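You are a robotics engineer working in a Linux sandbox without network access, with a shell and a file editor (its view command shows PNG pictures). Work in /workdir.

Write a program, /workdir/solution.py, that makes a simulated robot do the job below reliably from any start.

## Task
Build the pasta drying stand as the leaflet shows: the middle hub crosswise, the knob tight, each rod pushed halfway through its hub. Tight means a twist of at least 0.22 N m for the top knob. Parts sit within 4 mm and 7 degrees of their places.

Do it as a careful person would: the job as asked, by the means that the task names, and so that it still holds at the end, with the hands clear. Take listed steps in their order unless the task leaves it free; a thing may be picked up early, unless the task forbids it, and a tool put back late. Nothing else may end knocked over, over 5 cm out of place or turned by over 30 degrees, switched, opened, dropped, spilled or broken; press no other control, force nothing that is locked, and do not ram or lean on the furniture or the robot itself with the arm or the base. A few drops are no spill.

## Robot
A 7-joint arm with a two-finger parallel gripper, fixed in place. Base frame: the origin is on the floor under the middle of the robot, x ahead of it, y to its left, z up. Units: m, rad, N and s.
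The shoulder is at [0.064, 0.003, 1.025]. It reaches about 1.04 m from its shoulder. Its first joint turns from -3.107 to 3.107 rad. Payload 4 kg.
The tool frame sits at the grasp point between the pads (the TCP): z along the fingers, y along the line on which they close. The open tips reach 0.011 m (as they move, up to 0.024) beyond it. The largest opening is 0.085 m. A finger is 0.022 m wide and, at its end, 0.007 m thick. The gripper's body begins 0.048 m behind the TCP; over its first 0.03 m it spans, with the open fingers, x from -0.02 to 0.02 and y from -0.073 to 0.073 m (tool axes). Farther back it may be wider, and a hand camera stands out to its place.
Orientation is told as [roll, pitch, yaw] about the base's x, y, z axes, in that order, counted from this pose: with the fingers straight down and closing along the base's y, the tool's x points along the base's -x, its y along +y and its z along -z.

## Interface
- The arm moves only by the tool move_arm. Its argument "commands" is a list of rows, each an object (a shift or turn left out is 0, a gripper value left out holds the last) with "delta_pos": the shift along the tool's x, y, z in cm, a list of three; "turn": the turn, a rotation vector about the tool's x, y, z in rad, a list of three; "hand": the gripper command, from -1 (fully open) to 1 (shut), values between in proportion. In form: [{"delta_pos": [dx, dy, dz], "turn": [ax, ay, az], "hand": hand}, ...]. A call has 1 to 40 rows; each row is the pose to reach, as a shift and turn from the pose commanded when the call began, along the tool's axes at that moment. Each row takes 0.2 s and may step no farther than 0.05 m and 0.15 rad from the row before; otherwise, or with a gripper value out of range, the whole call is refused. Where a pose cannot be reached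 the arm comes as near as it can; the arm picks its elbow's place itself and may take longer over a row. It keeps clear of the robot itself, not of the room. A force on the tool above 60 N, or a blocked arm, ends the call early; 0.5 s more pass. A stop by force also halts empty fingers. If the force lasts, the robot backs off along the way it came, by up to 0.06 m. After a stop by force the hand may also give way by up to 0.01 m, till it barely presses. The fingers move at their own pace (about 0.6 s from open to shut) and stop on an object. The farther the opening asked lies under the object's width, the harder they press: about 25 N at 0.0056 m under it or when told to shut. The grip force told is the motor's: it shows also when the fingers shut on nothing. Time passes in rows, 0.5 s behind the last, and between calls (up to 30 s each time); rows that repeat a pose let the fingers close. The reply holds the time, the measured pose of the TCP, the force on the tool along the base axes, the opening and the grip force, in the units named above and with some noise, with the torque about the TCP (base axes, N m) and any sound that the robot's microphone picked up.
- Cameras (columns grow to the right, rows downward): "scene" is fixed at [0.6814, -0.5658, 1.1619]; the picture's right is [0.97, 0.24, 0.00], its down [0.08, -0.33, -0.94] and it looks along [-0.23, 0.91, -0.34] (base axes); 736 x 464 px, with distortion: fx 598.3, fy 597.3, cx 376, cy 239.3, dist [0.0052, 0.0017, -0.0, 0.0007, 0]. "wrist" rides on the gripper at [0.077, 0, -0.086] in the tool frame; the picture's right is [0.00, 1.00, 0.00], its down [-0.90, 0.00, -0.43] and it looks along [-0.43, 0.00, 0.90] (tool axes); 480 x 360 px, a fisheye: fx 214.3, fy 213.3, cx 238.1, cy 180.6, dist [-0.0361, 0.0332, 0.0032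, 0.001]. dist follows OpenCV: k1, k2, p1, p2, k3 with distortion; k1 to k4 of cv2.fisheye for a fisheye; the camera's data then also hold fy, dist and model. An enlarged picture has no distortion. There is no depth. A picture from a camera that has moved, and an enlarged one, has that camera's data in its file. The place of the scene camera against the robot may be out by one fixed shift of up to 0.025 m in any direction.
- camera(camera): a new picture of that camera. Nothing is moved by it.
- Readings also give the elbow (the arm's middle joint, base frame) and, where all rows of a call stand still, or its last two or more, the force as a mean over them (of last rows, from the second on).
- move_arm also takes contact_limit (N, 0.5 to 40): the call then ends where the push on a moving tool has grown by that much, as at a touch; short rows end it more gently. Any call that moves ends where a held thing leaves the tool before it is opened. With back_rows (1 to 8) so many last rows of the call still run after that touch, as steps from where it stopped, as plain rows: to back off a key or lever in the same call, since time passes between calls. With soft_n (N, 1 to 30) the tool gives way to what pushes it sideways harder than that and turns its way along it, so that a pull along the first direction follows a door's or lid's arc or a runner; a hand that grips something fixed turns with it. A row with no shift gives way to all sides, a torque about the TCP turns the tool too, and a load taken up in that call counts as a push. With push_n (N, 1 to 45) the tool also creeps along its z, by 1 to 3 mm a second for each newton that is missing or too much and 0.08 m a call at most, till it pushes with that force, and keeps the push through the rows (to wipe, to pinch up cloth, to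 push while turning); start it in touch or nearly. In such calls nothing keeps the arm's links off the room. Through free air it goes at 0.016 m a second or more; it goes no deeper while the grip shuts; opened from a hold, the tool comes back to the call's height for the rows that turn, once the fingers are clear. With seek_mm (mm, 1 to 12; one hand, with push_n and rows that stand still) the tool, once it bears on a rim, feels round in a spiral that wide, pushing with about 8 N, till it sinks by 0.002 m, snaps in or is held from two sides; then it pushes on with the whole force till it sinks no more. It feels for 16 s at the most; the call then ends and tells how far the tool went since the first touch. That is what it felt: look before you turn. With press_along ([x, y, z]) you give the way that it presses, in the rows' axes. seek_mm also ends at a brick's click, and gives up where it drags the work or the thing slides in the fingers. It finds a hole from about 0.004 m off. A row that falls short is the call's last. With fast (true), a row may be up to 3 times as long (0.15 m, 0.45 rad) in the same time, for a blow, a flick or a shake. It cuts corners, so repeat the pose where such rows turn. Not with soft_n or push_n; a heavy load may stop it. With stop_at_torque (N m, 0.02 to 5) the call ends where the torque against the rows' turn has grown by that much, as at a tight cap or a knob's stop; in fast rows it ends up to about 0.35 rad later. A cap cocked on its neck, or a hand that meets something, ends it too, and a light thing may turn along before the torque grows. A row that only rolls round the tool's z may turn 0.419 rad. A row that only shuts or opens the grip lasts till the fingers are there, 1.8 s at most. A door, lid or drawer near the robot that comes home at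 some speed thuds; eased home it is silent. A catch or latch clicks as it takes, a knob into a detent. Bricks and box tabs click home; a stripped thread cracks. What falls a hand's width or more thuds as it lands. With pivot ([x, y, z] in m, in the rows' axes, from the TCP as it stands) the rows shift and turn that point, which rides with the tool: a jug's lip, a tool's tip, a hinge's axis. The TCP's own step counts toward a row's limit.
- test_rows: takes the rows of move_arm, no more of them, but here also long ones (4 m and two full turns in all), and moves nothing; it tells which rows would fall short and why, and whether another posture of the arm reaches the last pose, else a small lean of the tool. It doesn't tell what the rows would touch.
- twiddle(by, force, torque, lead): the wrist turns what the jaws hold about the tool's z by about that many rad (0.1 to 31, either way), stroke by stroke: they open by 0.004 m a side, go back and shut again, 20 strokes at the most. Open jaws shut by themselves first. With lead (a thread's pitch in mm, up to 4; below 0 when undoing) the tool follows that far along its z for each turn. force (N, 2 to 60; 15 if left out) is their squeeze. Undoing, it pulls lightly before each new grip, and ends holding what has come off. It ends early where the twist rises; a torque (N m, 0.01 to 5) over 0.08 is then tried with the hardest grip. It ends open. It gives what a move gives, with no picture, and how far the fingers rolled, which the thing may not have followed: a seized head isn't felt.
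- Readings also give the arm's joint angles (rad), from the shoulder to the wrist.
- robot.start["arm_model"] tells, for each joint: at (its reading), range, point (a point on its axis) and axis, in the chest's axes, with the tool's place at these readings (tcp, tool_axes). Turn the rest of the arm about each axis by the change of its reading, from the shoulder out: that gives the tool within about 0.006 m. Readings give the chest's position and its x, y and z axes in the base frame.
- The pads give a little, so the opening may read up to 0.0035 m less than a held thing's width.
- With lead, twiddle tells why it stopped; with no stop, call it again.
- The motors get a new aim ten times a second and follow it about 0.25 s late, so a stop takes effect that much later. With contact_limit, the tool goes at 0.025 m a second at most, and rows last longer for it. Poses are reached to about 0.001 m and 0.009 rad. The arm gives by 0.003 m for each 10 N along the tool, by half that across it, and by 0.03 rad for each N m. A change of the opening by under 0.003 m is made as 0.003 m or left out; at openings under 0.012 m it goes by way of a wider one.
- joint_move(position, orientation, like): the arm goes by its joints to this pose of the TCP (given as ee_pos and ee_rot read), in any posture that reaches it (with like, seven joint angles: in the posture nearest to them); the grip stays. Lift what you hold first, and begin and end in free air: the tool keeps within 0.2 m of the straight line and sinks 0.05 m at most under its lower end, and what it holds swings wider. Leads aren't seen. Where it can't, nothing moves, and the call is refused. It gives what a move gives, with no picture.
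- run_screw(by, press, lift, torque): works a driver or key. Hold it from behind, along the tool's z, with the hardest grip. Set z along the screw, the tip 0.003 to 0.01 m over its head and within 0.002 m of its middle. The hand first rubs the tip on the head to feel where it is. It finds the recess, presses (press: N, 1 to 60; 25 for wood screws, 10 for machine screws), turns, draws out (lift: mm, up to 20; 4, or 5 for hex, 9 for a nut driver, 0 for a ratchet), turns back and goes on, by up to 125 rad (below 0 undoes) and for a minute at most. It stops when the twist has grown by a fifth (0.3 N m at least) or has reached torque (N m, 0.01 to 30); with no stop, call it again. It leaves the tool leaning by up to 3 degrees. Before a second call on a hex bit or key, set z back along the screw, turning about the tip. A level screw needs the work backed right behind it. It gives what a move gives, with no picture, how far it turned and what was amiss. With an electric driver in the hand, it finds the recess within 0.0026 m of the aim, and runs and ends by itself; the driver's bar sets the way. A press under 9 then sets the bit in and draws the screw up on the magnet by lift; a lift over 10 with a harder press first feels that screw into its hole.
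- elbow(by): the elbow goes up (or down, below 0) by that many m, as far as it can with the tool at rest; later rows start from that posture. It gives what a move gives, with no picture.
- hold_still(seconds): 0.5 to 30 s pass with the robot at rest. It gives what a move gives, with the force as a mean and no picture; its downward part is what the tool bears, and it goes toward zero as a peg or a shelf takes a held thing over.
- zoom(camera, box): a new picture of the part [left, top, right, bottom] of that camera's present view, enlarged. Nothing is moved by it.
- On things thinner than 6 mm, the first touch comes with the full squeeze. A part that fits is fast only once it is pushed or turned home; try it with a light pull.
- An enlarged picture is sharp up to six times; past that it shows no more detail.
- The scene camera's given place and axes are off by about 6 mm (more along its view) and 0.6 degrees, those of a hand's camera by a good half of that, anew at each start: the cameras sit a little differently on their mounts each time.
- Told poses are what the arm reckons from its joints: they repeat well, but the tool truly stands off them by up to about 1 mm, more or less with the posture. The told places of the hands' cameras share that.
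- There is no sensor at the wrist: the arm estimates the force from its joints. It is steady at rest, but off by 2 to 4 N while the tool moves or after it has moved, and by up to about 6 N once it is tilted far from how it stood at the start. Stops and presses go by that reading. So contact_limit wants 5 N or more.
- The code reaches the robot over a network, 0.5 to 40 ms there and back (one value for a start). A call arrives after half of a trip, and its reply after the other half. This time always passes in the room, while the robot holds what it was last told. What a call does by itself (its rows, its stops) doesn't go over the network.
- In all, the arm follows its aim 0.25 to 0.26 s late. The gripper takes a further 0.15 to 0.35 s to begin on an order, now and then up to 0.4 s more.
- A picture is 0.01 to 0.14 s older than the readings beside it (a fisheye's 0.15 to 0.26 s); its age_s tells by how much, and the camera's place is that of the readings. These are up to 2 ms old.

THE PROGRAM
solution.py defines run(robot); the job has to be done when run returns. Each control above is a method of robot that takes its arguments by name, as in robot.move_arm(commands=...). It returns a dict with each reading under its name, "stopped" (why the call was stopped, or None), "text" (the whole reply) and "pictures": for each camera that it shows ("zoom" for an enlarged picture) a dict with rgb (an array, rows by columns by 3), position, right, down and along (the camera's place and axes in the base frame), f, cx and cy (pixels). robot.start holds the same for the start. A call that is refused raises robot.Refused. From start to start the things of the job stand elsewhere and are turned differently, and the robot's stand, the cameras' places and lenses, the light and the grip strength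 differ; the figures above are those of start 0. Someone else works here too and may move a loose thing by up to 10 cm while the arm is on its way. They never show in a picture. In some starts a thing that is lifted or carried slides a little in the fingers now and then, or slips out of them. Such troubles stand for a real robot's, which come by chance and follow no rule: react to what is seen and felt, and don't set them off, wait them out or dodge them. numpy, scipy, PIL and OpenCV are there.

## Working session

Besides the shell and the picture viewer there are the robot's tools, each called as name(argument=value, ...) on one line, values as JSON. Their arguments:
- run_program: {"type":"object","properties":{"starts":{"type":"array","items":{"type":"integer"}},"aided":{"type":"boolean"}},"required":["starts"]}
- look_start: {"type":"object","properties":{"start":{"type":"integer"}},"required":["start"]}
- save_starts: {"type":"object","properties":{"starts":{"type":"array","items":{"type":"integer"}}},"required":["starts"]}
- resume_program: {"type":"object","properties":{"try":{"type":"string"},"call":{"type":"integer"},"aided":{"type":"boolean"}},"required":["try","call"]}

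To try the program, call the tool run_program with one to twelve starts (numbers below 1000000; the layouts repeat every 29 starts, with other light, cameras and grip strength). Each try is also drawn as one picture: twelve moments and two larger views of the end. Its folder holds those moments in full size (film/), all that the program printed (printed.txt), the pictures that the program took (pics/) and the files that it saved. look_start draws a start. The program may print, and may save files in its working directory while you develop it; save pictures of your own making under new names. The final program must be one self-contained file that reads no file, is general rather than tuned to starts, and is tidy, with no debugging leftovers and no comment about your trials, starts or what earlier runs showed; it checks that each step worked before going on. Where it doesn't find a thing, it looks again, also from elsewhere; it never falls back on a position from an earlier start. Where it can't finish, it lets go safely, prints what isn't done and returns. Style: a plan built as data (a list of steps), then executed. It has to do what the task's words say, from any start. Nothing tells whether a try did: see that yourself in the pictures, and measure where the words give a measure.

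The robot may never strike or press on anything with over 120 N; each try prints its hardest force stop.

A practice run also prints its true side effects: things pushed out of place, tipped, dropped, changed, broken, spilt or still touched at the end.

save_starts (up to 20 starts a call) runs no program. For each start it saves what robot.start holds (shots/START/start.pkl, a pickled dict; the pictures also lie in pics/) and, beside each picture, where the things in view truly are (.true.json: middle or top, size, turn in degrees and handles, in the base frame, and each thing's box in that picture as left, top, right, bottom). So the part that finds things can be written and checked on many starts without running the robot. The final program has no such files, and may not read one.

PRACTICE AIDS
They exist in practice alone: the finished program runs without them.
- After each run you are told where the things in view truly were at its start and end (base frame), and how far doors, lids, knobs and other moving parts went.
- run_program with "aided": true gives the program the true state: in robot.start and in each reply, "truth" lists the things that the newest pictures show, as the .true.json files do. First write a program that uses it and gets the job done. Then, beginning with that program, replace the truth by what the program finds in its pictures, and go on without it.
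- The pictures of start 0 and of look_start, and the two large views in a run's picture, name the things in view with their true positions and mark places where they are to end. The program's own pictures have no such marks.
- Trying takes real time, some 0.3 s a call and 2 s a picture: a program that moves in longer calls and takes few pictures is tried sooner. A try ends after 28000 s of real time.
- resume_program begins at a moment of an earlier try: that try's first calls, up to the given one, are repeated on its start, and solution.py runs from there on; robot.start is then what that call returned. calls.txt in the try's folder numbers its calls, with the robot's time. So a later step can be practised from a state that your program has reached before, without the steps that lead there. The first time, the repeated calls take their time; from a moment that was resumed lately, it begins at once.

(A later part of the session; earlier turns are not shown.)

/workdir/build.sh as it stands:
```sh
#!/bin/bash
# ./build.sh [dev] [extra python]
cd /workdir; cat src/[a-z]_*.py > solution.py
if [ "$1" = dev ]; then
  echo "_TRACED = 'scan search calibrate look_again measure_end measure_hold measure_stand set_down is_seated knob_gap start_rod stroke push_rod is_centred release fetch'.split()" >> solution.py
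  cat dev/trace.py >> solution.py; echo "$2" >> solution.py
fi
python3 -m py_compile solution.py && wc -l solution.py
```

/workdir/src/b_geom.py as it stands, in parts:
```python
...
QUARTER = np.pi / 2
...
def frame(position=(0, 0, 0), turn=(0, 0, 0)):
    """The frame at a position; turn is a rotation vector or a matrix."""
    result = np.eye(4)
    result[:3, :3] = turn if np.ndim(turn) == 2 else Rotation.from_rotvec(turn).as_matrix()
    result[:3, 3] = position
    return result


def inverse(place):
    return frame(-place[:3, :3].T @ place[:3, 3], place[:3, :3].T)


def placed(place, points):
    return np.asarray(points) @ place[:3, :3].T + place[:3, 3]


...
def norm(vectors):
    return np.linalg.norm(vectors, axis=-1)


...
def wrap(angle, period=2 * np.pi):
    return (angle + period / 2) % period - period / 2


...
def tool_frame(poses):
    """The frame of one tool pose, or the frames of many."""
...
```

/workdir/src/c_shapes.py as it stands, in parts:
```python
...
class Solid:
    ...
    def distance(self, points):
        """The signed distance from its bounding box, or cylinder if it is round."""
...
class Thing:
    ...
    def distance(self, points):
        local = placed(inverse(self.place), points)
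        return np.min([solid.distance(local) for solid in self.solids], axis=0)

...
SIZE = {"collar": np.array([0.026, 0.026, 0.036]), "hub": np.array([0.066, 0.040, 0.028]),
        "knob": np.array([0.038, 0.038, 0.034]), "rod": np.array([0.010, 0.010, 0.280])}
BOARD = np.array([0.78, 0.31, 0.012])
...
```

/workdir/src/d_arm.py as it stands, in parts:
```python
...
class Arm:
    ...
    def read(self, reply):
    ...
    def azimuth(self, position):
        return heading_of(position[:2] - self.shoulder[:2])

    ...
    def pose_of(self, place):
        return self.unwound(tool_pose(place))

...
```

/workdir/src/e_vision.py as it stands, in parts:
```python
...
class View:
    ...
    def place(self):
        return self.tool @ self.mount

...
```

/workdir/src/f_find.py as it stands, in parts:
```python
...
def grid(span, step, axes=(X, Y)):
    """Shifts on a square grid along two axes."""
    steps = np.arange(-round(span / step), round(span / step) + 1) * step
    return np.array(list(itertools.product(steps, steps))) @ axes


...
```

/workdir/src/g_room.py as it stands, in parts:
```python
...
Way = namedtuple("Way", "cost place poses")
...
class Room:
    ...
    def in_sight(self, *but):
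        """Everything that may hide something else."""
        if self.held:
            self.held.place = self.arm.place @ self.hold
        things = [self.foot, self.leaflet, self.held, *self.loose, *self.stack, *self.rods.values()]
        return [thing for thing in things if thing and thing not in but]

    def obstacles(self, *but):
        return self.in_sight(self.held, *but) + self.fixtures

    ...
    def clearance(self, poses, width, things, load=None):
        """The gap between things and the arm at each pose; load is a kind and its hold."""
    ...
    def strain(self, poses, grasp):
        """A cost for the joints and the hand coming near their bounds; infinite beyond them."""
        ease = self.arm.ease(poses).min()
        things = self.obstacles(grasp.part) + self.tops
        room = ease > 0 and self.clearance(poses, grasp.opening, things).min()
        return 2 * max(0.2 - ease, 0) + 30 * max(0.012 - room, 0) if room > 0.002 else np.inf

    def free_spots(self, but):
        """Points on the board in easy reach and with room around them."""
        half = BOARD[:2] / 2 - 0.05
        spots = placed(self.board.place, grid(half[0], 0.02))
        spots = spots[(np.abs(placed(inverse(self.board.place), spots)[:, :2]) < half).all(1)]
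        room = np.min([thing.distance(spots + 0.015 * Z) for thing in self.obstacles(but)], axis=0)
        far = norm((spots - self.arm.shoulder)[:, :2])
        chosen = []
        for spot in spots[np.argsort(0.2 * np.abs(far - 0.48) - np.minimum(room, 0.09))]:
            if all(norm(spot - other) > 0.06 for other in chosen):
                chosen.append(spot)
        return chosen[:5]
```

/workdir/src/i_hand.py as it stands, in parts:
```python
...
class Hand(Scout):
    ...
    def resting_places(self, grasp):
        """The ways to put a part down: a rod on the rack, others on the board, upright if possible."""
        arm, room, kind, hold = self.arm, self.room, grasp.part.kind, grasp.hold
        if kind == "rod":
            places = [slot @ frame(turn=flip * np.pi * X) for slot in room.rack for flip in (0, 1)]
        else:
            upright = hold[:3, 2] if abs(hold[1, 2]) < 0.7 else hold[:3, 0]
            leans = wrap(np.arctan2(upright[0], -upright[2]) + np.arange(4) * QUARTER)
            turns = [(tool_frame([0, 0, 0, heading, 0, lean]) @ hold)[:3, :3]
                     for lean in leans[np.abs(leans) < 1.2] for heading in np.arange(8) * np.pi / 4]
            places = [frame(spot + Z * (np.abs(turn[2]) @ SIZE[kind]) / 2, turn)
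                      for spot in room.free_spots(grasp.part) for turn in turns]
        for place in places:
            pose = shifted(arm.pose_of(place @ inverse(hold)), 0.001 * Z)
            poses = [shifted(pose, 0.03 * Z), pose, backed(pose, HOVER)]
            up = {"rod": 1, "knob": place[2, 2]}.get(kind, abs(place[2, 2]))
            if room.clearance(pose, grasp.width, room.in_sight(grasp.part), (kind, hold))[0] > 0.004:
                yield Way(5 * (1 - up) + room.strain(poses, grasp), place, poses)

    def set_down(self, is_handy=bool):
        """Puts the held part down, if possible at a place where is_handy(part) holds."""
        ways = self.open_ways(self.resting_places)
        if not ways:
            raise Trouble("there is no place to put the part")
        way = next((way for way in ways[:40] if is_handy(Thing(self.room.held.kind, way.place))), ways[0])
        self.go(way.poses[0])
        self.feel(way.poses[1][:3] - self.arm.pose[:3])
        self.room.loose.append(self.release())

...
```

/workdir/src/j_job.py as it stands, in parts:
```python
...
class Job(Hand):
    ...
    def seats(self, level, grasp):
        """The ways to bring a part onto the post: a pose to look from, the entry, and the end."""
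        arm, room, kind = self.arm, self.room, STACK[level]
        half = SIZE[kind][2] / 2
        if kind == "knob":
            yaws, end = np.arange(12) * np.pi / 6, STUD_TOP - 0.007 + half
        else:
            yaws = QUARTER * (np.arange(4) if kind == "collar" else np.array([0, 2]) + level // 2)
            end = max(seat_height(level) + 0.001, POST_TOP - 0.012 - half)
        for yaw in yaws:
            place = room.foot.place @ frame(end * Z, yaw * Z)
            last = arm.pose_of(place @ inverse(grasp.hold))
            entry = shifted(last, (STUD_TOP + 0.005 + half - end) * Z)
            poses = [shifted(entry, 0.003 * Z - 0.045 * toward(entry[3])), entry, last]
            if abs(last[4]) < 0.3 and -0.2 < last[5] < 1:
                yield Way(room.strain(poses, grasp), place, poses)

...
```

```bash
cd /workdir && python3 - <<'E'
def sub(path, old, new, n=1):
    s=open(path).read(); assert s.count(old)==n,(path,old,s.count(old)); open(path,'w').write(s.replace(old,new))
G='src/g_room.py'; I='src/i_hand.py'
s=open(G).read(); a=s.index('    def free_spots(')
s=s[:a]+'''    def free_spots(self, but):
        """Points on the board with room around them, at several distances from the robot."""
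        spots = grid(BOARD[0] / 2, 0.02)
        spots = placed(self.board.place, spots[(np.abs(spots[:, :2]) < BOARD[:2] / 2 - 0.04).all(1)])
        room = np.min([thing.distance(spots + 0.015 * Z) for thing in self.obstacles(but)], axis=0)
        far = norm((spots - self.arm.shoulder)[:, :2])
        return [spots[np.argmin(np.abs(far - wanted) - 2 * np.minimum(room, 0.09))]
                for wanted in (0.48, 0.57, 0.66)]
'''
open(G,'w').write(s)
sub(I,'''            up = {"rod": 1, "knob": place[2, 2]}.get(kind, abs(place[2, 2]))
            if room.clearance(pose, grasp.width, room.in_sight(grasp.part), (kind, hold))[0] > 0.004:
                yield Way(5 * (1 - up) + room.strain(poses, grasp), place, poses)
''','''            up = {"rod": 1, "knob": place[2, 2]}.get(kind, abs(place[2, 2]))
            cost = 5 * (1 - up) + room.strain(poses, grasp)
            if cost < np.inf and room.clearance(pose, 0, room.in_sight(grasp.part), (kind, hold)) > 0.004:
                yield Way(cost, place, poses)
''')
sub(I,'''            leans = wrap(np.arctan2(upright[0], -upright[2]) + np.arange(4) * QUARTER)
            turns = [(tool_frame([0, 0, 0, heading, 0, lean]) @ hold)[:3, :3]
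                     for lean in leans[np.abs(leans) < 1.2] for heading in np.arange(8) * np.pi / 4]
            places = [frame(spot + Z * (np.abs(turn[2]) @ SIZE[kind]) / 2, turn)
                      for spot in room.free_spots(grasp.part) for turn in turns]
''','''            leans = wrap(np.arctan2(upright[0], -upright[2]) + np.arange(4) * QUARTER)
            places = []
            for spot, lean, heading in itertools.product(
                    room.free_spots(grasp.part), leans[np.abs(leans) < 1.2], np.arange(-2, 3) * np.pi / 4):
                turn = (tool_frame([0, 0, 0, arm.azimuth(spot) + heading, 0, lean]) @ hold)[:3, :3]
                places.append(frame(spot + Z * (np.abs(turn[2]) @ SIZE[kind]) / 2, turn))
''')
sub(I,'for way in ways[:40] if','for way in ways if')
sub('src/j_job.py','''            last = arm.pose_of(place @ inverse(grasp.hold))
''','''            if (place @ inverse(grasp.hold))[2, 2] > -0.5:
                return
            last = arm.pose_of(place @ inverse(grasp.hold))
''')
E
export OMP_NUM_THREADS=1 OPENBLAS_NUM_THREADS=1 && (timeout 300 python3 dev/fake.py 8 > tmp/f1.txt 2>&1 & timeout 300 python3 dev/fake.py 20 22 24 26 28 > tmp/f2.txt 2>&1; wait); cat tmp/f1.txt tmp/f2.txt | uniq | cut -c1-500
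```

```text
8 True 1577 28s c[58,20,w26,d12]>(61,0,20) h[134,20,w40,d16]>(152,0,20) c[139,11,w26,d12]>(152,0,11) h[92,20,w40,d16]>(61,0,20) c[117,-10,w26,d16] SETDOWN>(119,0,-10) c[119,40,w26,d20] SETDOWN>(164,0,-49) c[164,20,w26,d12]>(151,0,20) h[144,20,w66,d12]>(62,0,20) k[60,0,w38,d10]>(49,0,0) r[44,16,w10,d20]>(62,0,16) r[62,17,w10,d112]>(62,0,16) r[44,16,w10,d20]>(62,0,16) r[62,17,w10,d112]>(61,20,15) r[44,25,w10,d18]>(-28,0,25) r[-28,26,w10,d114]>(-28,0,25) r[45,25,w10,d19]>(-28,0,25) r[-28,26,w10,d11
20 True 1443 13s (38, 0, ['r[44,16,w10,d21]', 'r[45,16,w10,d21]', 'r[45,16,w10,d20]', 'r[45,16,w10,d20]'])
22 True 1416 14s (38, 0, ['r[44,16,w10,d20]', 'r[44,17,w10,d112]', '>(44,-20,15)', 'r[45,16,w10,d21]', 'r[44,17,w10,d53]', '>(43,20,15)', 'r[43,17,w10,d112]', 'r[43,17,w10,d112]'])
24 True 1404 12s (38, 0, ['r[21,17,w10,d112]', 'r[21,17,w10,d112]'])
26 True 1398 12s (38, 0, ['r[44,16,w10,d20]', 'r[44,16,w10,d21]', 'r[45,16,w10,d20]'])
28 True 1438 11s (38, 0, ['r[45,16,w10,d20]', 'r[54,17,w10,d93]', '>(53,20,15)', 'r[45,16,w10,d21]', 'r[53,17,w10,d53]', '>(54,-20,15)', 'r[45,16,w10,d20]', 'r[144,17,w10,d112]', 'r[53,17,w10,d112]', 'r[53,17,w10,d112]'])
```

```bash
cd /workdir && ./build.sh dev
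```

```text
1699 solution.py
```

run_program(starts=[60,63], aided=true)

```text
start 60: the program ran to its end; ended at 823 s after 516 calls; force stops 0; side effects: none; picture: runs/013_start60/film.png
truly, at the start (base frame, m): marble foot middle [0.466, 0.326, 0.89], turned -134.0 degrees; collar middle [0.275, 0.561, 0.77], turned 28.0 degrees; hub middle [0.137, 0.466, 0.766], turned -40.0 degrees; collar middle [0.175, 0.378, 0.77], turned 43.0 degrees; hub middle [0.201, 0.529, 0.766], turned -46.0 degrees; collar middle [0.334, 0.551, 0.77], turned -25.0 degrees; hub middle [0.219, 0.621, 0.766], turned 9.0 degrees; drying rod middle [0.537, 0.21, 0.771], turned -45.0 degrees; drying rod middle [0.563, 0.184, 0.771], turned -45.0 degrees; drying rod middle [0.589, 0.157, 0.771], turned -45.0 degrees; drying rod middle [0.615, 0.131, 0.771], turned -45.0 degrees; drying rod middle [0.641, 0.104, 0.771], turned -45.0 degrees; drying rod middle [0.667, 0.078, 0.771], turned -45.0 degrees; top knob middle [0.279, 0.271, 0.769], turned 106.0 degrees; pasta board middle [0.412, 0.337, 0.756], turned -45.0 degrees
truly, at the end (base frame, m): marble foot middle [0.467, 0.325, 0.89], turned -134.0 degrees; collar middle [0.466, 0.325, 0.84], turned 46.0 degrees; hub middle [0.467, 0.325, 0.872], turned -42.0 degrees; collar middle [0.467, 0.325, 0.968], turned 45.0 degrees; hub middle [0.466, 0.325, 0.936], turned -134.0 degrees; collar middle [0.467, 0.326, 0.904], turned -44.0 degrees; hub middle [0.467, 0.325, 1.0], turned -45.0 degrees; drying rod middle [0.452, 0.339, 0.871], turned -42.0 degrees; drying rod middle [0.481, 0.311, 0.871], turned -43.0 degrees; drying rod middle [0.479, 0.34, 0.935], turned 46.0 degrees; drying rod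 middle [0.453, 0.311, 0.935], turned 46.0 degrees; drying rod middle [0.641, 0.104, 0.771], turned -45.0 degrees; drying rod middle [0.667, 0.078, 0.771], turned -45.0 degrees; top knob middle [0.467, 0.325, 1.031], turned 85.0 degrees; pasta board middle [0.412, 0.337, 0.756], turned -45.0 degrees
push the first rod of the top hub halfway through: the fingers did not close on the part
push the first rod of the top hub halfway through: the fingers did not close on the part
push the first rod of the top hub halfway through: the fingers did not close on the part
push the first rod of the top hub halfway through: the fingers did not close on the part
push the first rod of the top hub halfway through: the fingers did not close on the part
push the first rod of the top hub halfway through: the fingers did not close on the part
push the first rod of the top hub halfway through: the fingers did not close on the part
push the first rod of the top hub halfway through: the fingers did not close on the part
Not done: push the first rod of the top hub halfway through; push the second rod of the top hub halfway through; see that the first rod of the lowest hub is still centred; see that the second rod of the lowest hub is still centred; see that the first rod of the middle hub is still centred; see that the second rod of the middle hub is still centred; see that the first rod of the top hub is still centred; see that the second rod of the top hub is still centred

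start 63: the program ran to its end; ended at 112 s after 91 calls; force stops 0; side effects: none; picture: runs/013_start63/film.png
truly, at the start (base frame, m): marble foot middle [0.364, 0.424, 0.89], turned 178.0 degrees; collar middle [0.034, 0.559, 0.77], turned 164.0 degrees; hub middle [0.097, 0.5, 0.766], turned -40.0 degrees; collar middle [0.325, 0.235, 0.77], turned -171.0 degrees; hub middle [0.161, 0.564, 0.766], turned -46.0 degrees; collar middle [0.237, 0.52, 0.77], turned -130.0 degrees; hub middle [0.219, 0.702, 0.766], turned 167.0 degrees; drying rod middle [0.499, 0.248, 0.771], turned -45.0 degrees; drying rod middle [0.525, 0.222, 0.771], turned -45.0 degrees; drying rod middle [0.552, 0.195, 0.771], turned -45.0 degrees; drying rod middle [0.578, 0.169, 0.771], turned -45.0 degrees; drying rod middle [0.604, 0.143, 0.771], turned -45.0 degrees; drying rod middle [0.63, 0.117, 0.771], turned -45.0 degrees; top knob middle [0.215, 0.343, 0.769], turned 93.0 degrees; pasta board middle [0.373, 0.373, 0.756], turned -45.0 degrees
truly, at the end (base frame, m): marble foot middle [0.364, 0.424, 0.89], turned 178.0 degrees; collar middle [0.034, 0.559, 0.77], turned 164.0 degrees; hub middle [0.097, 0.5, 0.766], turned -40.0 degrees; collar middle [0.364, 0.424, 0.84], turned 177.0 degrees; hub middle [0.161, 0.564, 0.766], turned -46.0 degrees; collar middle [0.237, 0.52, 0.77], turned -130.0 degrees; hub middle [0.219, 0.702, 0.766], turned 167.0 degrees; drying rod middle [0.499, 0.248, 0.771], turned -45.0 degrees; drying rod middle [0.525, 0.222, 0.771], turned -45.0 degrees; drying rod middle [0.552, 0.195, 0.771], turned -45.0 degrees; drying rod middle [0.578, 0.169, 0.771], turned -45.0 degrees; drying rod middle [0.604, 0.143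, 0.771], turned -45.0 degrees; drying rod middle [0.63, 0.117, 0.771], turned -45.0 degrees; top knob middle [0.215, 0.343, 0.769], turned 93.0 degrees; pasta board middle [0.373, 0.373, 0.756], turned -45.0 degrees
put the lowest hub on the post: the hand did not get where it should
put the lowest hub on the post: the hand did not get where it should
put the lowest hub on the post: the hand did not get where it should
put the lowest hub on the post: the hand did not get where it should
put the lowest hub on the post: the hand did not get where it should
put the lowest hub on the post: the hand did not get where it should
put the lowest hub on the post: the hand did not get where it should
put the lowest hub on the post: the hand did not get where it should
Not done: put the lowest hub on the post; put the second collar on the post; put the middle hub on the post, crosswise; put the third collar on the post; put the top hub on the post; screw the knob on, tight; push the first rod of the lowest hub halfway through; push the second rod of the lowest hub halfway through; push the first rod of the middle hub halfway through; push the second rod of the middle hub halfway through; push the first rod of the top hub halfway through; push the second rod of the top hub halfway through; see that the first rod of the lowest hub is still centred; see that the second rod of the lowest hub is still centred; see that the first rod of the middle hub is still centred; see that the second rod of the middle hub is still centred; see that the first rod of the top hub is still centred; see that the second rod of the top hub is still centred
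```

```bash
cd /workdir; sed -n 1,95p runs/013_start60/log.txt | cut -c1-170; echo; tail -22 runs/013_start63/log.txt | cut -c1-200
```

```text
   0.0 #0  carry_out ===== find the foot and the parts (real 0)
  10.3 #4   best/2 v0 foot 0.82 [462.5 320.4 756.9] moved [ 338.7 -503.8  349.4] [0. 0. 0.] err [-3.5 -5.6  4.9] tilt 0
  10.3 #5   best/6 v1 foot 0.87 [462.4 320.2 752.7] moved [-0.1 -0.2 -4.2] [0.  0.  2.4] err [-3.6 -5.8  0.7] tilt 0
  10.3 #5   best/3 v0 leaflet 0.93 [538.7 441.1 746.2] moved [149.8 304.9   0. ] [  -0.    -0.  -178.3] 
  10.3 #5   calibrate 
  10.3 #5    go [ 394  268 1070] [38  0 20]
  15.2 #8    go [ 486  238 1070] [107   0  20]
  19.1 #11    go [ 414  283 1096] [38  0  0]
  23.5 #14    go [ 389  365 1070] [-30   0  20]
  27.8 #17    go [ 407  278 1060] [38  0 34]
  32.9 #20    fit v2 foot 0.93 [466.6 325.8 752.2] moved [ 4.2  5.6 -0.5] [ 0.   0.  -2.1] err [ 0.6 -0.2  0.2] tilt 0
  32.9 #20    best/6 v2 foot 0.91 [466.7 326.  752.1] moved [ 0.1  0.2 -0. ] [  0.    0.  -45.6] err [ 0.7 -0.   0.1] tilt 0
  32.9 #20    fit v2 foot 0.93 [466.6 325.7 752.1] moved [-0.1 -0.2 -0. ] [0.  0.  0.5] err [ 0.6 -0.3  0.1] tilt 0
  32.9 #20    fit v2 foot 0.93 [466.6 325.7 752.1] moved [ 0.  0. -0.] [0. 0. 0.] err [ 0.6 -0.3  0.1] tilt 0
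  32.9 #20   best/3 v0 leaflet 0.91 [543.7 445.7 745.9] moved [198.6 267.9   0.4] [  -0.    -0.  -178.6] 
  32.9 #20   best/3 v0 board 0.87 [411.1 338.5 752.1] moved [13.  -9.5  0. ] [0.  0.  0.1] 
  32.9 #20   search 
  32.9 #20    go [ 384  316 1063] [38  0 25]
  38.7 #21    scan 
  39.7 #24     identify v8 knob 0.95 [278.5 270.4 768.8] moved [ 0.3 -3.3 -5.3] [ 0.   0.  -0.1] err [-0.5 -0.6 -0.2] tilt 0
  39.7 #25     identify v9 hub 0.96 [200.8 529.  765.6] moved [ 6.6 -8.7 -8.5] [  0.    0.  133.6] err [-0.2 -0.  -0.4] tilt 0
  39.7 #26     identify v10 hub 0.92 [136.6 465.3 765.6] moved [ 5.4 -6.4 -8.5] [  0.    0.  139.7] err [-0.4 -0.7 -0.4] tilt 0
  39.7 #27     identify v11 hub 0.94 [219.1 621.6 765.6] moved [ 0.9 -0.1 -8.5] [0.  0.  9.1] err [ 0.1  0.6 -0.4] tilt 0
  39.7 #28     identify v12 collar 0.91 [274.8 560.8 769.9] moved [-0.4  5.1 -4.1] [ 0.   0.  27.6] err [-0.2 -0.2 -0.1] tilt 0
  39.7 #29     identify v13 collar 0.88 [334.2 550.6 769.9] moved [-4.   0.9 -4.2] [ 0.  0. 65.] err [ 0.2 -0.4 -0.1] tilt 0
  39.7 #30     identify v14 collar 0.52 [441.   94.1 753.1] moved [-17.2  18.4 -20.9] [ 14.7 119.9 119.9] err [ 266.  -283.9  -16.9] tilt 0
  39.7 #31     identify v15 collar 0.40 [512.7 145.2 752.9] moved [  6.6 -35.5 -21.2] [85. 35. 35.] err [ 337.7 -232.8  -17.1] tilt 0
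  39.7 #32     identify v16 collar 0.43 [270.4 254.3 765.1] moved [-16.8  13.7  -8.9] [ 23.8 114.3 114.3] err [  95.4 -123.7   -4.9] tilt 0
  39.7 #33     identify v17 collar 0.04 [270.5 315.6 753.1] moved [  4.3 -30.1 -21. ] [81.8 44.5 44.5] err [ 95.5 -62.4 -16.9] tilt 0
  39.7 #34     identify v18 collar 0.98 [439.8 141.8 765.1] moved [-21.4  -2.9  -9. ] [ 19.5 117.  117. ] err [ 264.8 -236.2   -4.9] tilt 0
  39.7 #35     fit v19 rod 0.99 [563.7 183.4 771.2] moved [-1.9  0.3  0.1] [ 0.  -0.  -0.2] err [ 0.7 -0.6  0.2] tilt 90
  39.7 #36     fit v20 rod 0.97 [590.5 157.5 771.1] moved [-1.1  0.4 -0. ] [ 0.  -0.  -0.3] err [1.5 0.5 0.1] tilt 90
  39.7 #37     fit v21 rod 0.92 [548.4 220.2 771. ] moved [ 0.9  3.1 -0.1] [ 0.  -0.  -0.2] err [11.4 10.2 -0. ] tilt 90
  39.7 #38     fit v22 rod 0.98 [616.6 130.5 770.6] moved [-3.   1.4 -0.5] [ 0.  -0.  -0.2] err [ 1.6 -0.5 -0.4] tilt 90
  39.7 #39     fit v23 rod 0.87 [284.4 244.3 771. ] moved [-3.1  1.2 -0. ] [ 0.   0.  -0.1] err [-252.6   34.3    0. ] tilt 90
  39.7 #40     fit v24 rod 0.51 [648.8  98.4 771.9] moved [ 3.2 -0.6  0.8] [ 0.  -0.  -0.3] err [ 7.8 -5.6  0.9] tilt 90
  39.7 #41     fit v25 rod 0.86 [467.9  62.6 771.6] moved [ 0.3 -2.5  0.5] [-0.  -0.  -0.3] err [-121.1  -94.4    0.6] tilt 90
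  39.7 #41  carry_out ===== put the first collar on the post (real 53)
  39.7 #41   fetch 
  39.7 #41    search 
  53.6 #42    go [254 550 833] [28  0 20]
  56.1 #43    look_again 
  57.1 #45     fit v26 collar 0.96 [275.1 561.3 770.1] moved [0.3 0.5 0.2] [0.  0.  0.1] err [0.1 0.3 0.1] tilt 0
  57.1 #45    go [255 551 833] [28  0 20]
  58.2 #46    close_on collar [271 559 781] [28  0 20] w 0.026 cost -0.04
  64.0 #49   go [ 432  291 1065] [45  0 20]
  66.8 #50   measure_hold 
  67.8 #52    best/1 v27 collar 0.83 [ 436.8  293.2 1053.3] moved [-0.  -0.1  0.4] [-0.4  0.5  0. ] err [0.8 0.2 1.3] tilt 0
  67.8 #52   measure_stand 
  67.8 #52    fit v27 foot 0.95 [466.6 325.8 752.1] moved [-0.1  0.1  0. ] [ 0.  0. -0.] err [ 0.6 -0.2  0.1] tilt 0
  67.8 #52   go [ 463  323 1062] [45  0 21]
  79.0 #60   release 
  80.2 #61    !! move_arm None thud [0.4632, 0.3229, 0.9935] 0.0399  
  81.5 #62   go [409 190 896] [68  0 25]
  84.5 #65   fit v28 collar 0.80 [466.5 326.4 839.6] moved [-0.1  0.6 -0.5] [ 0.3 -0.1  1.2] err [ 0.5  0.4 -0.4] tilt 0
  84.5 #65  carry_out ===== put the lowest hub on the post (real 82)
  84.5 #65   fetch 
  84.5 #65    search 
  86.0 #66    go [155 450 832] [140   0  20]
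  89.2 #67    look_again 
  90.2 #69     fit v29 hub 0.95 [137.1 466.1 766.3] moved [0.5 0.8 0.7] [ 0.  0. -0.] err [0.1 0.1 0.3] tilt 0
  90.2 #69    go [156 450 833] [140   0  20]
  91.3 #70    close_on hub [141 463 781] [140   0  20] w 0.040 cost 0.33
  97.2 #73   go [ 502  291 1066] [135   0  20]
 102.2 #74   measure_hold 
 103.2 #76    best/1 v30 hub 0.81 [ 497.   293.4 1051.4] moved [-0.   0.2  0.3] [-0.5 -0.5 -0.2] err [0.  0.4 0.4] tilt 0
 103.2 #76   measure_stand 
 103.2 #76    fit v30 foot 0.87 [466.3 325.6 752.1] moved [-0.2 -0.2  0. ] [0.  0.  0.1] err [ 0.3 -0.4  0.1] tilt 0
 103.2 #76   go [ 470  322 1062] [135   0  21]
 113.3 #83   release 
 114.4 #84    !! move_arm None thud [0.4697, 0.3223, 1.0023] 0.0544  
 115.7 #85   go [571 221 928] [135   0  25]
 118.5 #88   fit v31 hub 0.94 [466.1 325.9 872.2] moved [-0.3  0.3  0.1] [-0.1 -0.2  2.9] err [ 0.1 -0.1  0.2] tilt 0
 118.5 #88  carry_out ===== put the second collar on the post (real 119)
 118.5 #88   fetch 
 118.5 #88    search 
 119.9 #89    go [355 541 833] [155   0  20]
 123.2 #90    look_again 
 124.2 #92     fit v32 collar 0.97 [334.2 551.1 770.4] moved [0.  0.5 0.5] [ 0.   0.  -0.2] err [0.2 0.1 0.4] tilt 0
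 124.2 #92    go [355 541 833] [155   0  20]
 125.3 #93    close_on collar [338 549 782] [155   0  20] w 0.026 cost -0.04
 131.1 #96   go [ 502  290 1066] [135   0  20]
 135.5 #97   measure_hold 
 136.5 #99    best/1 v33 collar 0.76 [ 497.8  294.3 1055.2] moved [0.2 0.2 0.2] [-0.   0.1  0. ] err [0.8 0.3 0.2] tilt 1
 136.5 #99    best/27 v33 collar 0.72 [ 498.1  293.8 1053.7] moved [ 0.5 -0.3 -1.3] [10.9 11.1  0.1] err [ 1.1 -0.2 -1.3] tilt 1
 136.5 #99   measure_stand 
 136.5 #99    fit v33 foot 0.96 [466.6 326.  752.1] moved [0.3 0.4 0. ] [0.  0.  0.1] err [0.6 0.  0.1] tilt 0
 136.5 #99   go [ 470  323 1064] [135   0  19]
 146.5 #104   release 
 149.0 #106   go [571 221 960] [135   0  25]
 151.5 #109   fit v34 collar 0.95 [466.7 325.9 904.2] moved [ 0.1 -0.1  0.1] [-0.1 -0.1  0.8] err [-0.3 -0.1  0.2] tilt 0
 151.5 #109  carry_out ===== put the middle hub on the post, crosswise (real 147)
 151.5 #109   fetch 
 151.5 #109    search 
 152.7 #110    go [218 511 832] [134   0  20]

  98.8 #83    search 
  98.8 #83    go [178 546 832] [134   0  20]
  99.8 #84     TROUBLE the hand did not get where it should
  99.8 #84   fetch 
  99.8 #84    search 
  99.8 #84    go [178 546 832] [134   0  20]
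 100.8 #85     TROUBLE the hand did not get where it should
 100.8 #85   fetch 
 100.8 #85    search 
 100.8 #85    go [178 546 832] [134   0  20]
 101.8 #86     TROUBLE the hand did not get where it should
 101.8 #86   fetch 
 101.8 #86    search 
 101.8 #86    go [178 546 832] [134   0  20]
 102.8 #87     TROUBLE the hand did not get where it should
 102.8 #87   fetch 
 102.8 #87    search 
 102.8 #87    go [178 546 832] [134   0  20]
 103.8 #88     TROUBLE the hand did not get where it should
 103.8 #88  carry_out ===== draw the hand clear (real 98)
 103.8 #88   go [ 270  292 1150] [54  0 25]
 112.1 #91  real 102.40757012367249
```

```bash
cd /workdir; ls; wc -l src/*; cat build.sh; cat src/a_head.py src/b_geom.py src/c_shapes.py
```

```text
__pycache__
build.sh
dev
exp
pics
runs
shots
solution.py
src
start0
tmp
   16 src/a_head.py
   87 src/b_geom.py
  158 src/c_shapes.py
  111 src/d_arm.py
  186 src/e_vision.py
  163 src/f_find.py
  197 src/g_room.py
  202 src/h_scout.py
  163 src/i_hand.py
  344 src/j_job.py
 1627 total
#!/bin/bash
# ./build.sh [dev] [extra python]
cd /workdir; cat src/[a-z]_*.py > solution.py
if [ "$1" = dev ]; then
  echo "_TRACED = 'scan search calibrate look_again measure_end measure_hold measure_stand set_down is_seated knob_gap start_rod stroke push_rod is_centred release fetch'.split()" >> solution.py
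  cat dev/trace.py >> solution.py; echo "$2" >> solution.py
fi
python3 -m py_compile solution.py && wc -l solution.py
"""Builds the pasta drying stand as its leaflet shows.

PLAN lists the steps, and Job carries them out. Every thing is found in the hand camera's
pictures by fitting its outline, and every step is checked before the next one begins.

A tool pose is [x, y, z, heading, roll, lean]: the hand's camera side faces the heading, and a
positive lean tips the fingers that way. Frames are 4 x 4 matrices. Units: m, rad, N.
"""
import itertools
from collections import namedtuple
from functools import partial

import cv2
import numpy as np
from scipy.spatial.transform import Rotation


# ---------------------------------------------------------------- geometry

X, Y, Z = np.eye(3)
QUARTER = np.pi / 2
FINGERS_DOWN = np.diag([1.0, -1.0, -1.0])
READING_ZERO = np.diag([-1.0, 1.0, -1.0])


def frame(position=(0, 0, 0), turn=(0, 0, 0)):
    """The frame at a position; turn is a rotation vector or a matrix."""
    result = np.eye(4)
    result[:3, :3] = turn if np.ndim(turn) == 2 else Rotation.from_rotvec(turn).as_matrix()
    result[:3, 3] = position
    return result


def inverse(place):
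    return frame(-place[:3, :3].T @ place[:3, 3], place[:3, :3].T)


def placed(place, points):
    return np.asarray(points) @ place[:3, :3].T + place[:3, 3]


def nudged(place, change, axes):
    """A place, shifted along the axes and turned about them at its own origin."""
    turn = Rotation.from_rotvec(axes @ change[3:]).as_matrix()
    return frame(place[:3, 3] + axes @ change[:3], turn @ place[:3, :3])


def turn_of(place):
    return Rotation.from_matrix(place[:3, :3]).as_rotvec()


def norm(vectors):
    return np.linalg.norm(vectors, axis=-1)


def unit(vectors):
    return vectors / np.maximum(norm(vectors), 1e-12)[..., None]


def wrap(angle, period=2 * np.pi):
    return (angle + period / 2) % period - period / 2


def toward(heading):
    return np.array([np.cos(heading), np.sin(heading), 0.0])


def heading_of(vector):
    return np.arctan2(vector[1], vector[0])


def tool_frame(poses):
    """The frame of one tool pose, or the frames of many."""
    poses = np.asarray(poses, float)
    frames = np.tile(np.eye(4), poses.shape[:-1] + (1, 1))
    turns = Rotation.from_euler("ZXY", poses[..., 3:] * [1, 1, -1])
    frames[..., :3, :3] = turns.as_matrix() @ FINGERS_DOWN
    frames[..., :3, 3] = poses[..., :3]
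    return frames


def tool_pose(place):
    angles = Rotation.from_matrix(place[:3, :3] @ FINGERS_DOWN).as_euler("ZXY")
    return np.r_[place[:3, 3], angles * [1, 1, -1]]


def shifted(pose, shift):
    return pose + np.r_[shift, 0, 0, 0]


def backed(pose, distance):
    """The pose, drawn back along its fingers."""
    return shifted(pose, -distance * tool_frame(pose)[:3, 2])


def along_path(poses, step, turn=0.12):
    """Poses along straight legs, no farther apart than step (m) and turn (rad)."""
    result = [poses[0]]
    for begin, end in zip(poses, poses[1:]):
        count = max(norm(end[:3] - begin[:3]) / step, np.abs(end[3:] - begin[3:]).sum() / turn)
        result.extend(np.linspace(begin, end, int(count) + 2)[1:])
    return np.array(result)


# ---------------------------------------------------------------- shapes

def circle(radius, z=0.0, count=48):
    angles = np.linspace(0, 2 * np.pi, count, endpoint=False)
    radius = radius / np.cos(np.pi / count) ** 0.5
    return np.c_[radius * np.cos(angles), radius * np.sin(angles), np.full(count, z)]


def square(side, z):
    return np.array([[1, 1, 0], [-1, 1, 0], [-1, -1, 0], [1, -1, 0]]) * side / 2 + z * Z


def both_faces(loop, normal):
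    """A mark on one face, and its mirror image on the opposite face."""
    return [(loop, normal), (loop * (1 - 2 * np.abs(normal)), -normal)]


class Solid:
    """The convex hull of points, grown by a fillet. Marks are loops drawn on its faces."""

    def __init__(self, points, fillet=0.0, marks=(), colour=None, is_round=False):
        self.points, self.fillet, self.marks = np.array(points, float), fillet, marks
        self.colour, self.is_round = colour, is_round
        low, high = self.points.min(0), self.points.max(0)
        self.middle, self.half = (low + high) / 2, (high - low) / 2

    def distance(self, points):
        """The signed distance from its bounding box, or cylinder if it is round."""
        offset = np.abs(points - self.middle)
        if self.is_round:
            beyond = np.stack([norm(offset[..., :2]), offset[..., 2]], -1) - self.half[1:]
        else:
            beyond = offset - self.half
        return norm(np.maximum(beyond, 0)) + np.minimum(beyond.max(-1), 0) - self.fillet

    def rim(self, eye):
        """The loop of points that bounds it as seen from the eye."""
        rays = self.points - eye
        axis = unit(unit(rays).mean(0))
        right = unit(np.cross(axis, np.eye(3)[np.argmin(np.abs(axis))]))
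        flat = rays @ np.c_[right, np.cross(axis, right)] / np.maximum(rays @ axis, 1e-3)[:, None]
        return self.points[cv2.convexHull(flat.astype(np.float32), returnPoints=False)[:, 0]]

    def hides(self, points, eye, margin):
        rim = self.rim(eye)
        outward = unit(np.cross(np.roll(rim, -1, 0) - rim, rim - eye))
        sight = unit(points - eye)
        inside = (sight @ outward.T).max(1) * norm(self.middle - eye) < self.fillet + margin
        return inside & (self.distance(points - 1e-4 * sight) < self.distance(points))


def block(size, middle=(0, 0, 0), fillet=0.0, **looks):
    corners = np.array(list(itertools.product((-1, 1), repeat=3)))
    return Solid(corners * (np.array(size) / 2 - fillet) + middle, fillet, **looks)


def turned(profile, **looks):
    """A solid about the z axis, from pairs of height and radius."""
    return Solid(np.vstack([circle(radius, z) for z, radius in profile]), is_round=True, **looks)


class Thing:
    """One of the SHAPES at a place."""

    def __init__(self, kind, place):
        self.kind, self.place, self.solids = kind, place, SHAPES[kind]

    @property
    def position(self):
        return self.place[:3, 3]

    @property
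    def axis(self):
        return self.place[:3, 2]

    @property
    def corners(self):
        return placed(self.place, np.vstack([solid.points for solid in self.solids]))

    def moved(self, shift=(0, 0, 0), turn=(0, 0, 0)):
        """A copy, shifted and turned about its own origin."""
        return Thing(self.kind, nudged(self.place, np.r_[shift, turn], np.eye(3)))

    def spins(self):
        """Copies at all headings within a quarter turn."""
        return [self.moved(turn=yaw * Z) for yaw in np.arange(6) * QUARTER / 6]

    def distance(self, points):
        local = placed(inverse(self.place), points)
        return np.min([solid.distance(local) for solid in self.solids], axis=0)

    def hides(self, points, eye, margin=0.001):
        local = inverse(self.place)
        return np.any([solid.hides(placed(local, points), placed(local, eye), margin)
                       for solid in self.solids], axis=0)


SIZE = {"collar": np.array([0.026, 0.026, 0.036]), "hub": np.array([0.066, 0.040, 0.028]),
        "knob": np.array([0.038, 0.038, 0.034]), "rod": np.array([0.010, 0.010, 0.280])}
BOARD = np.array([0.78, 0.31, 0.012])
BORE = 0.015
RACK_HEIGHT = 0.019
SOCKET_TOP, POST_TOP, STUD_TOP = 0.070, 0.261, 0.276
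HOLE_OFFSET = 0.020
ROD_HOLES = [mark for x in (-HOLE_OFFSET, HOLE_OFFSET) for mark in both_faces(
    circle(0.0057)[:, [0, 2, 1]] + [x, SIZE["hub"][1] / 2, 0], Y)]
SHAPES = {
    "foot": [turned([(0.002, 0.080), (0.019, 0.080)], colour="pale"),
             turned([(0.020, 0.0298), (0.024, 0.0298), (SOCKET_TOP, 0.016)]),
             block((0.014, 0.014, POST_TOP - SOCKET_TOP), (0, 0, (POST_TOP + SOCKET_TOP) / 2),
                   0.0007, marks=[(square(0.0138, POST_TOP), Z)]),
             turned([(POST_TOP, 0.0039), (STUD_TOP - 0.001, 0.0039), (STUD_TOP, 0.0032)])],
    "board": [block(BOARD, (0, 0, -BOARD[2] / 2), colour="dark")],
    "table": [block((3, 3, 0.1), (0, 0, -0.05 - BOARD[2]))],
    "rails": [block((0.022, 0.05, 0.016), (0.009, 0, z)) for z in (-0.085, 0.085)],
    "robot": [turned([(-0.3, 0.075), (0.06, 0.075)])],
    "leaflet": [block((0.42, 0.002, 0.297), (0, 0, 0.1485), colour="pale")],
    "collar": [block(SIZE["collar"], fillet=0.0007, colour="pale",
                     marks=both_faces(square(BORE, SIZE["collar"][2] / 2), Z))],
    "hub": [block(SIZE["hub"], fillet=0.0007, colour="red",
                  marks=both_faces(square(BORE, SIZE["hub"][2] / 2), Z) + ROD_HOLES)],
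    "knob": [turned([(-0.010, 0.012), (-0.005, 0.0188), (0.009, 0.0188), (0.012, 0.0168),
                     (0.015, 0.011), (0.017, 0.005)], colour="red"),
             turned([(-0.017, 0.012), (-0.010, 0.012)], colour="red")],
    "rod": [turned([(-0.14, 0.003), (-0.136, 0.005), (0.136, 0.005), (0.14, 0.003)])],
}


def hand_balls(width):
    """Balls that fill the hand at an opening: middles in the tool frame, and radii."""
    tip = 0.024 - 0.057 * (1 - np.sqrt(1 - (width / 0.114 - 0.09) ** 2))
    face = width / 2
    finger = [(x, face + 0.0035, tip - back, 0.0036)
              for x in (-0.008, 0, 0.008) for back in (0.003, 0.009, 0.015)]
    knuckle, joint = np.array([face + 0.0235, tip - 0.051]), np.array([0.058, -0.063 - 0.28 * width])
    for x in (-0.005, 0.005):
        finger += [(x, face + 0.0065, tip - back, 0.0066) for back in (0.024, 0.034)]
        finger += [(2 * x, face + 0.012, tip - 0.044, 0.009)]
        finger += [(x, *at, 0.009) for at in np.linspace(knuckle, joint, 4)]
    palm = [(x, y, z, 0.013) for x in (-0.009, 0.009) for y in (0, 0.018, 0.036)
            for z in (-0.061, -0.08)]
    box = [(-0.047, 0.008, z, 0.013) for z in (-0.085, -0.103)]
    cameras = [(0.081, 0.004, -0.096, 0.021), (0.055, 0.004, -0.115, 0.018)]
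    cameras += [(0.072, y, -0.148, 0.018) for y in (0.01, 0.032)]
    half = np.array(finger + palm + box + cameras)
    wrist = [(0, 0, z, 0.041 if z > -0.14 else 0.05) for z in np.linspace(-0.115, -0.31, 7)]
    balls = np.r_[half, half * [1, -1, 1, 1], wrist]
    return balls[:, :3], balls[:, 3]


def part_balls(kind):
    """Balls that fill a part: middles in its own frame, and radii."""
    radius = min(SIZE[kind].min() / 2, 0.007)
    spans = [np.linspace(-half, half, int(np.ceil(half / radius)) + 1) for half in SIZE[kind] / 2 - radius]
    middles = np.array(list(itertools.product(*spans)))
    return middles, np.full(len(middles), radius)
```

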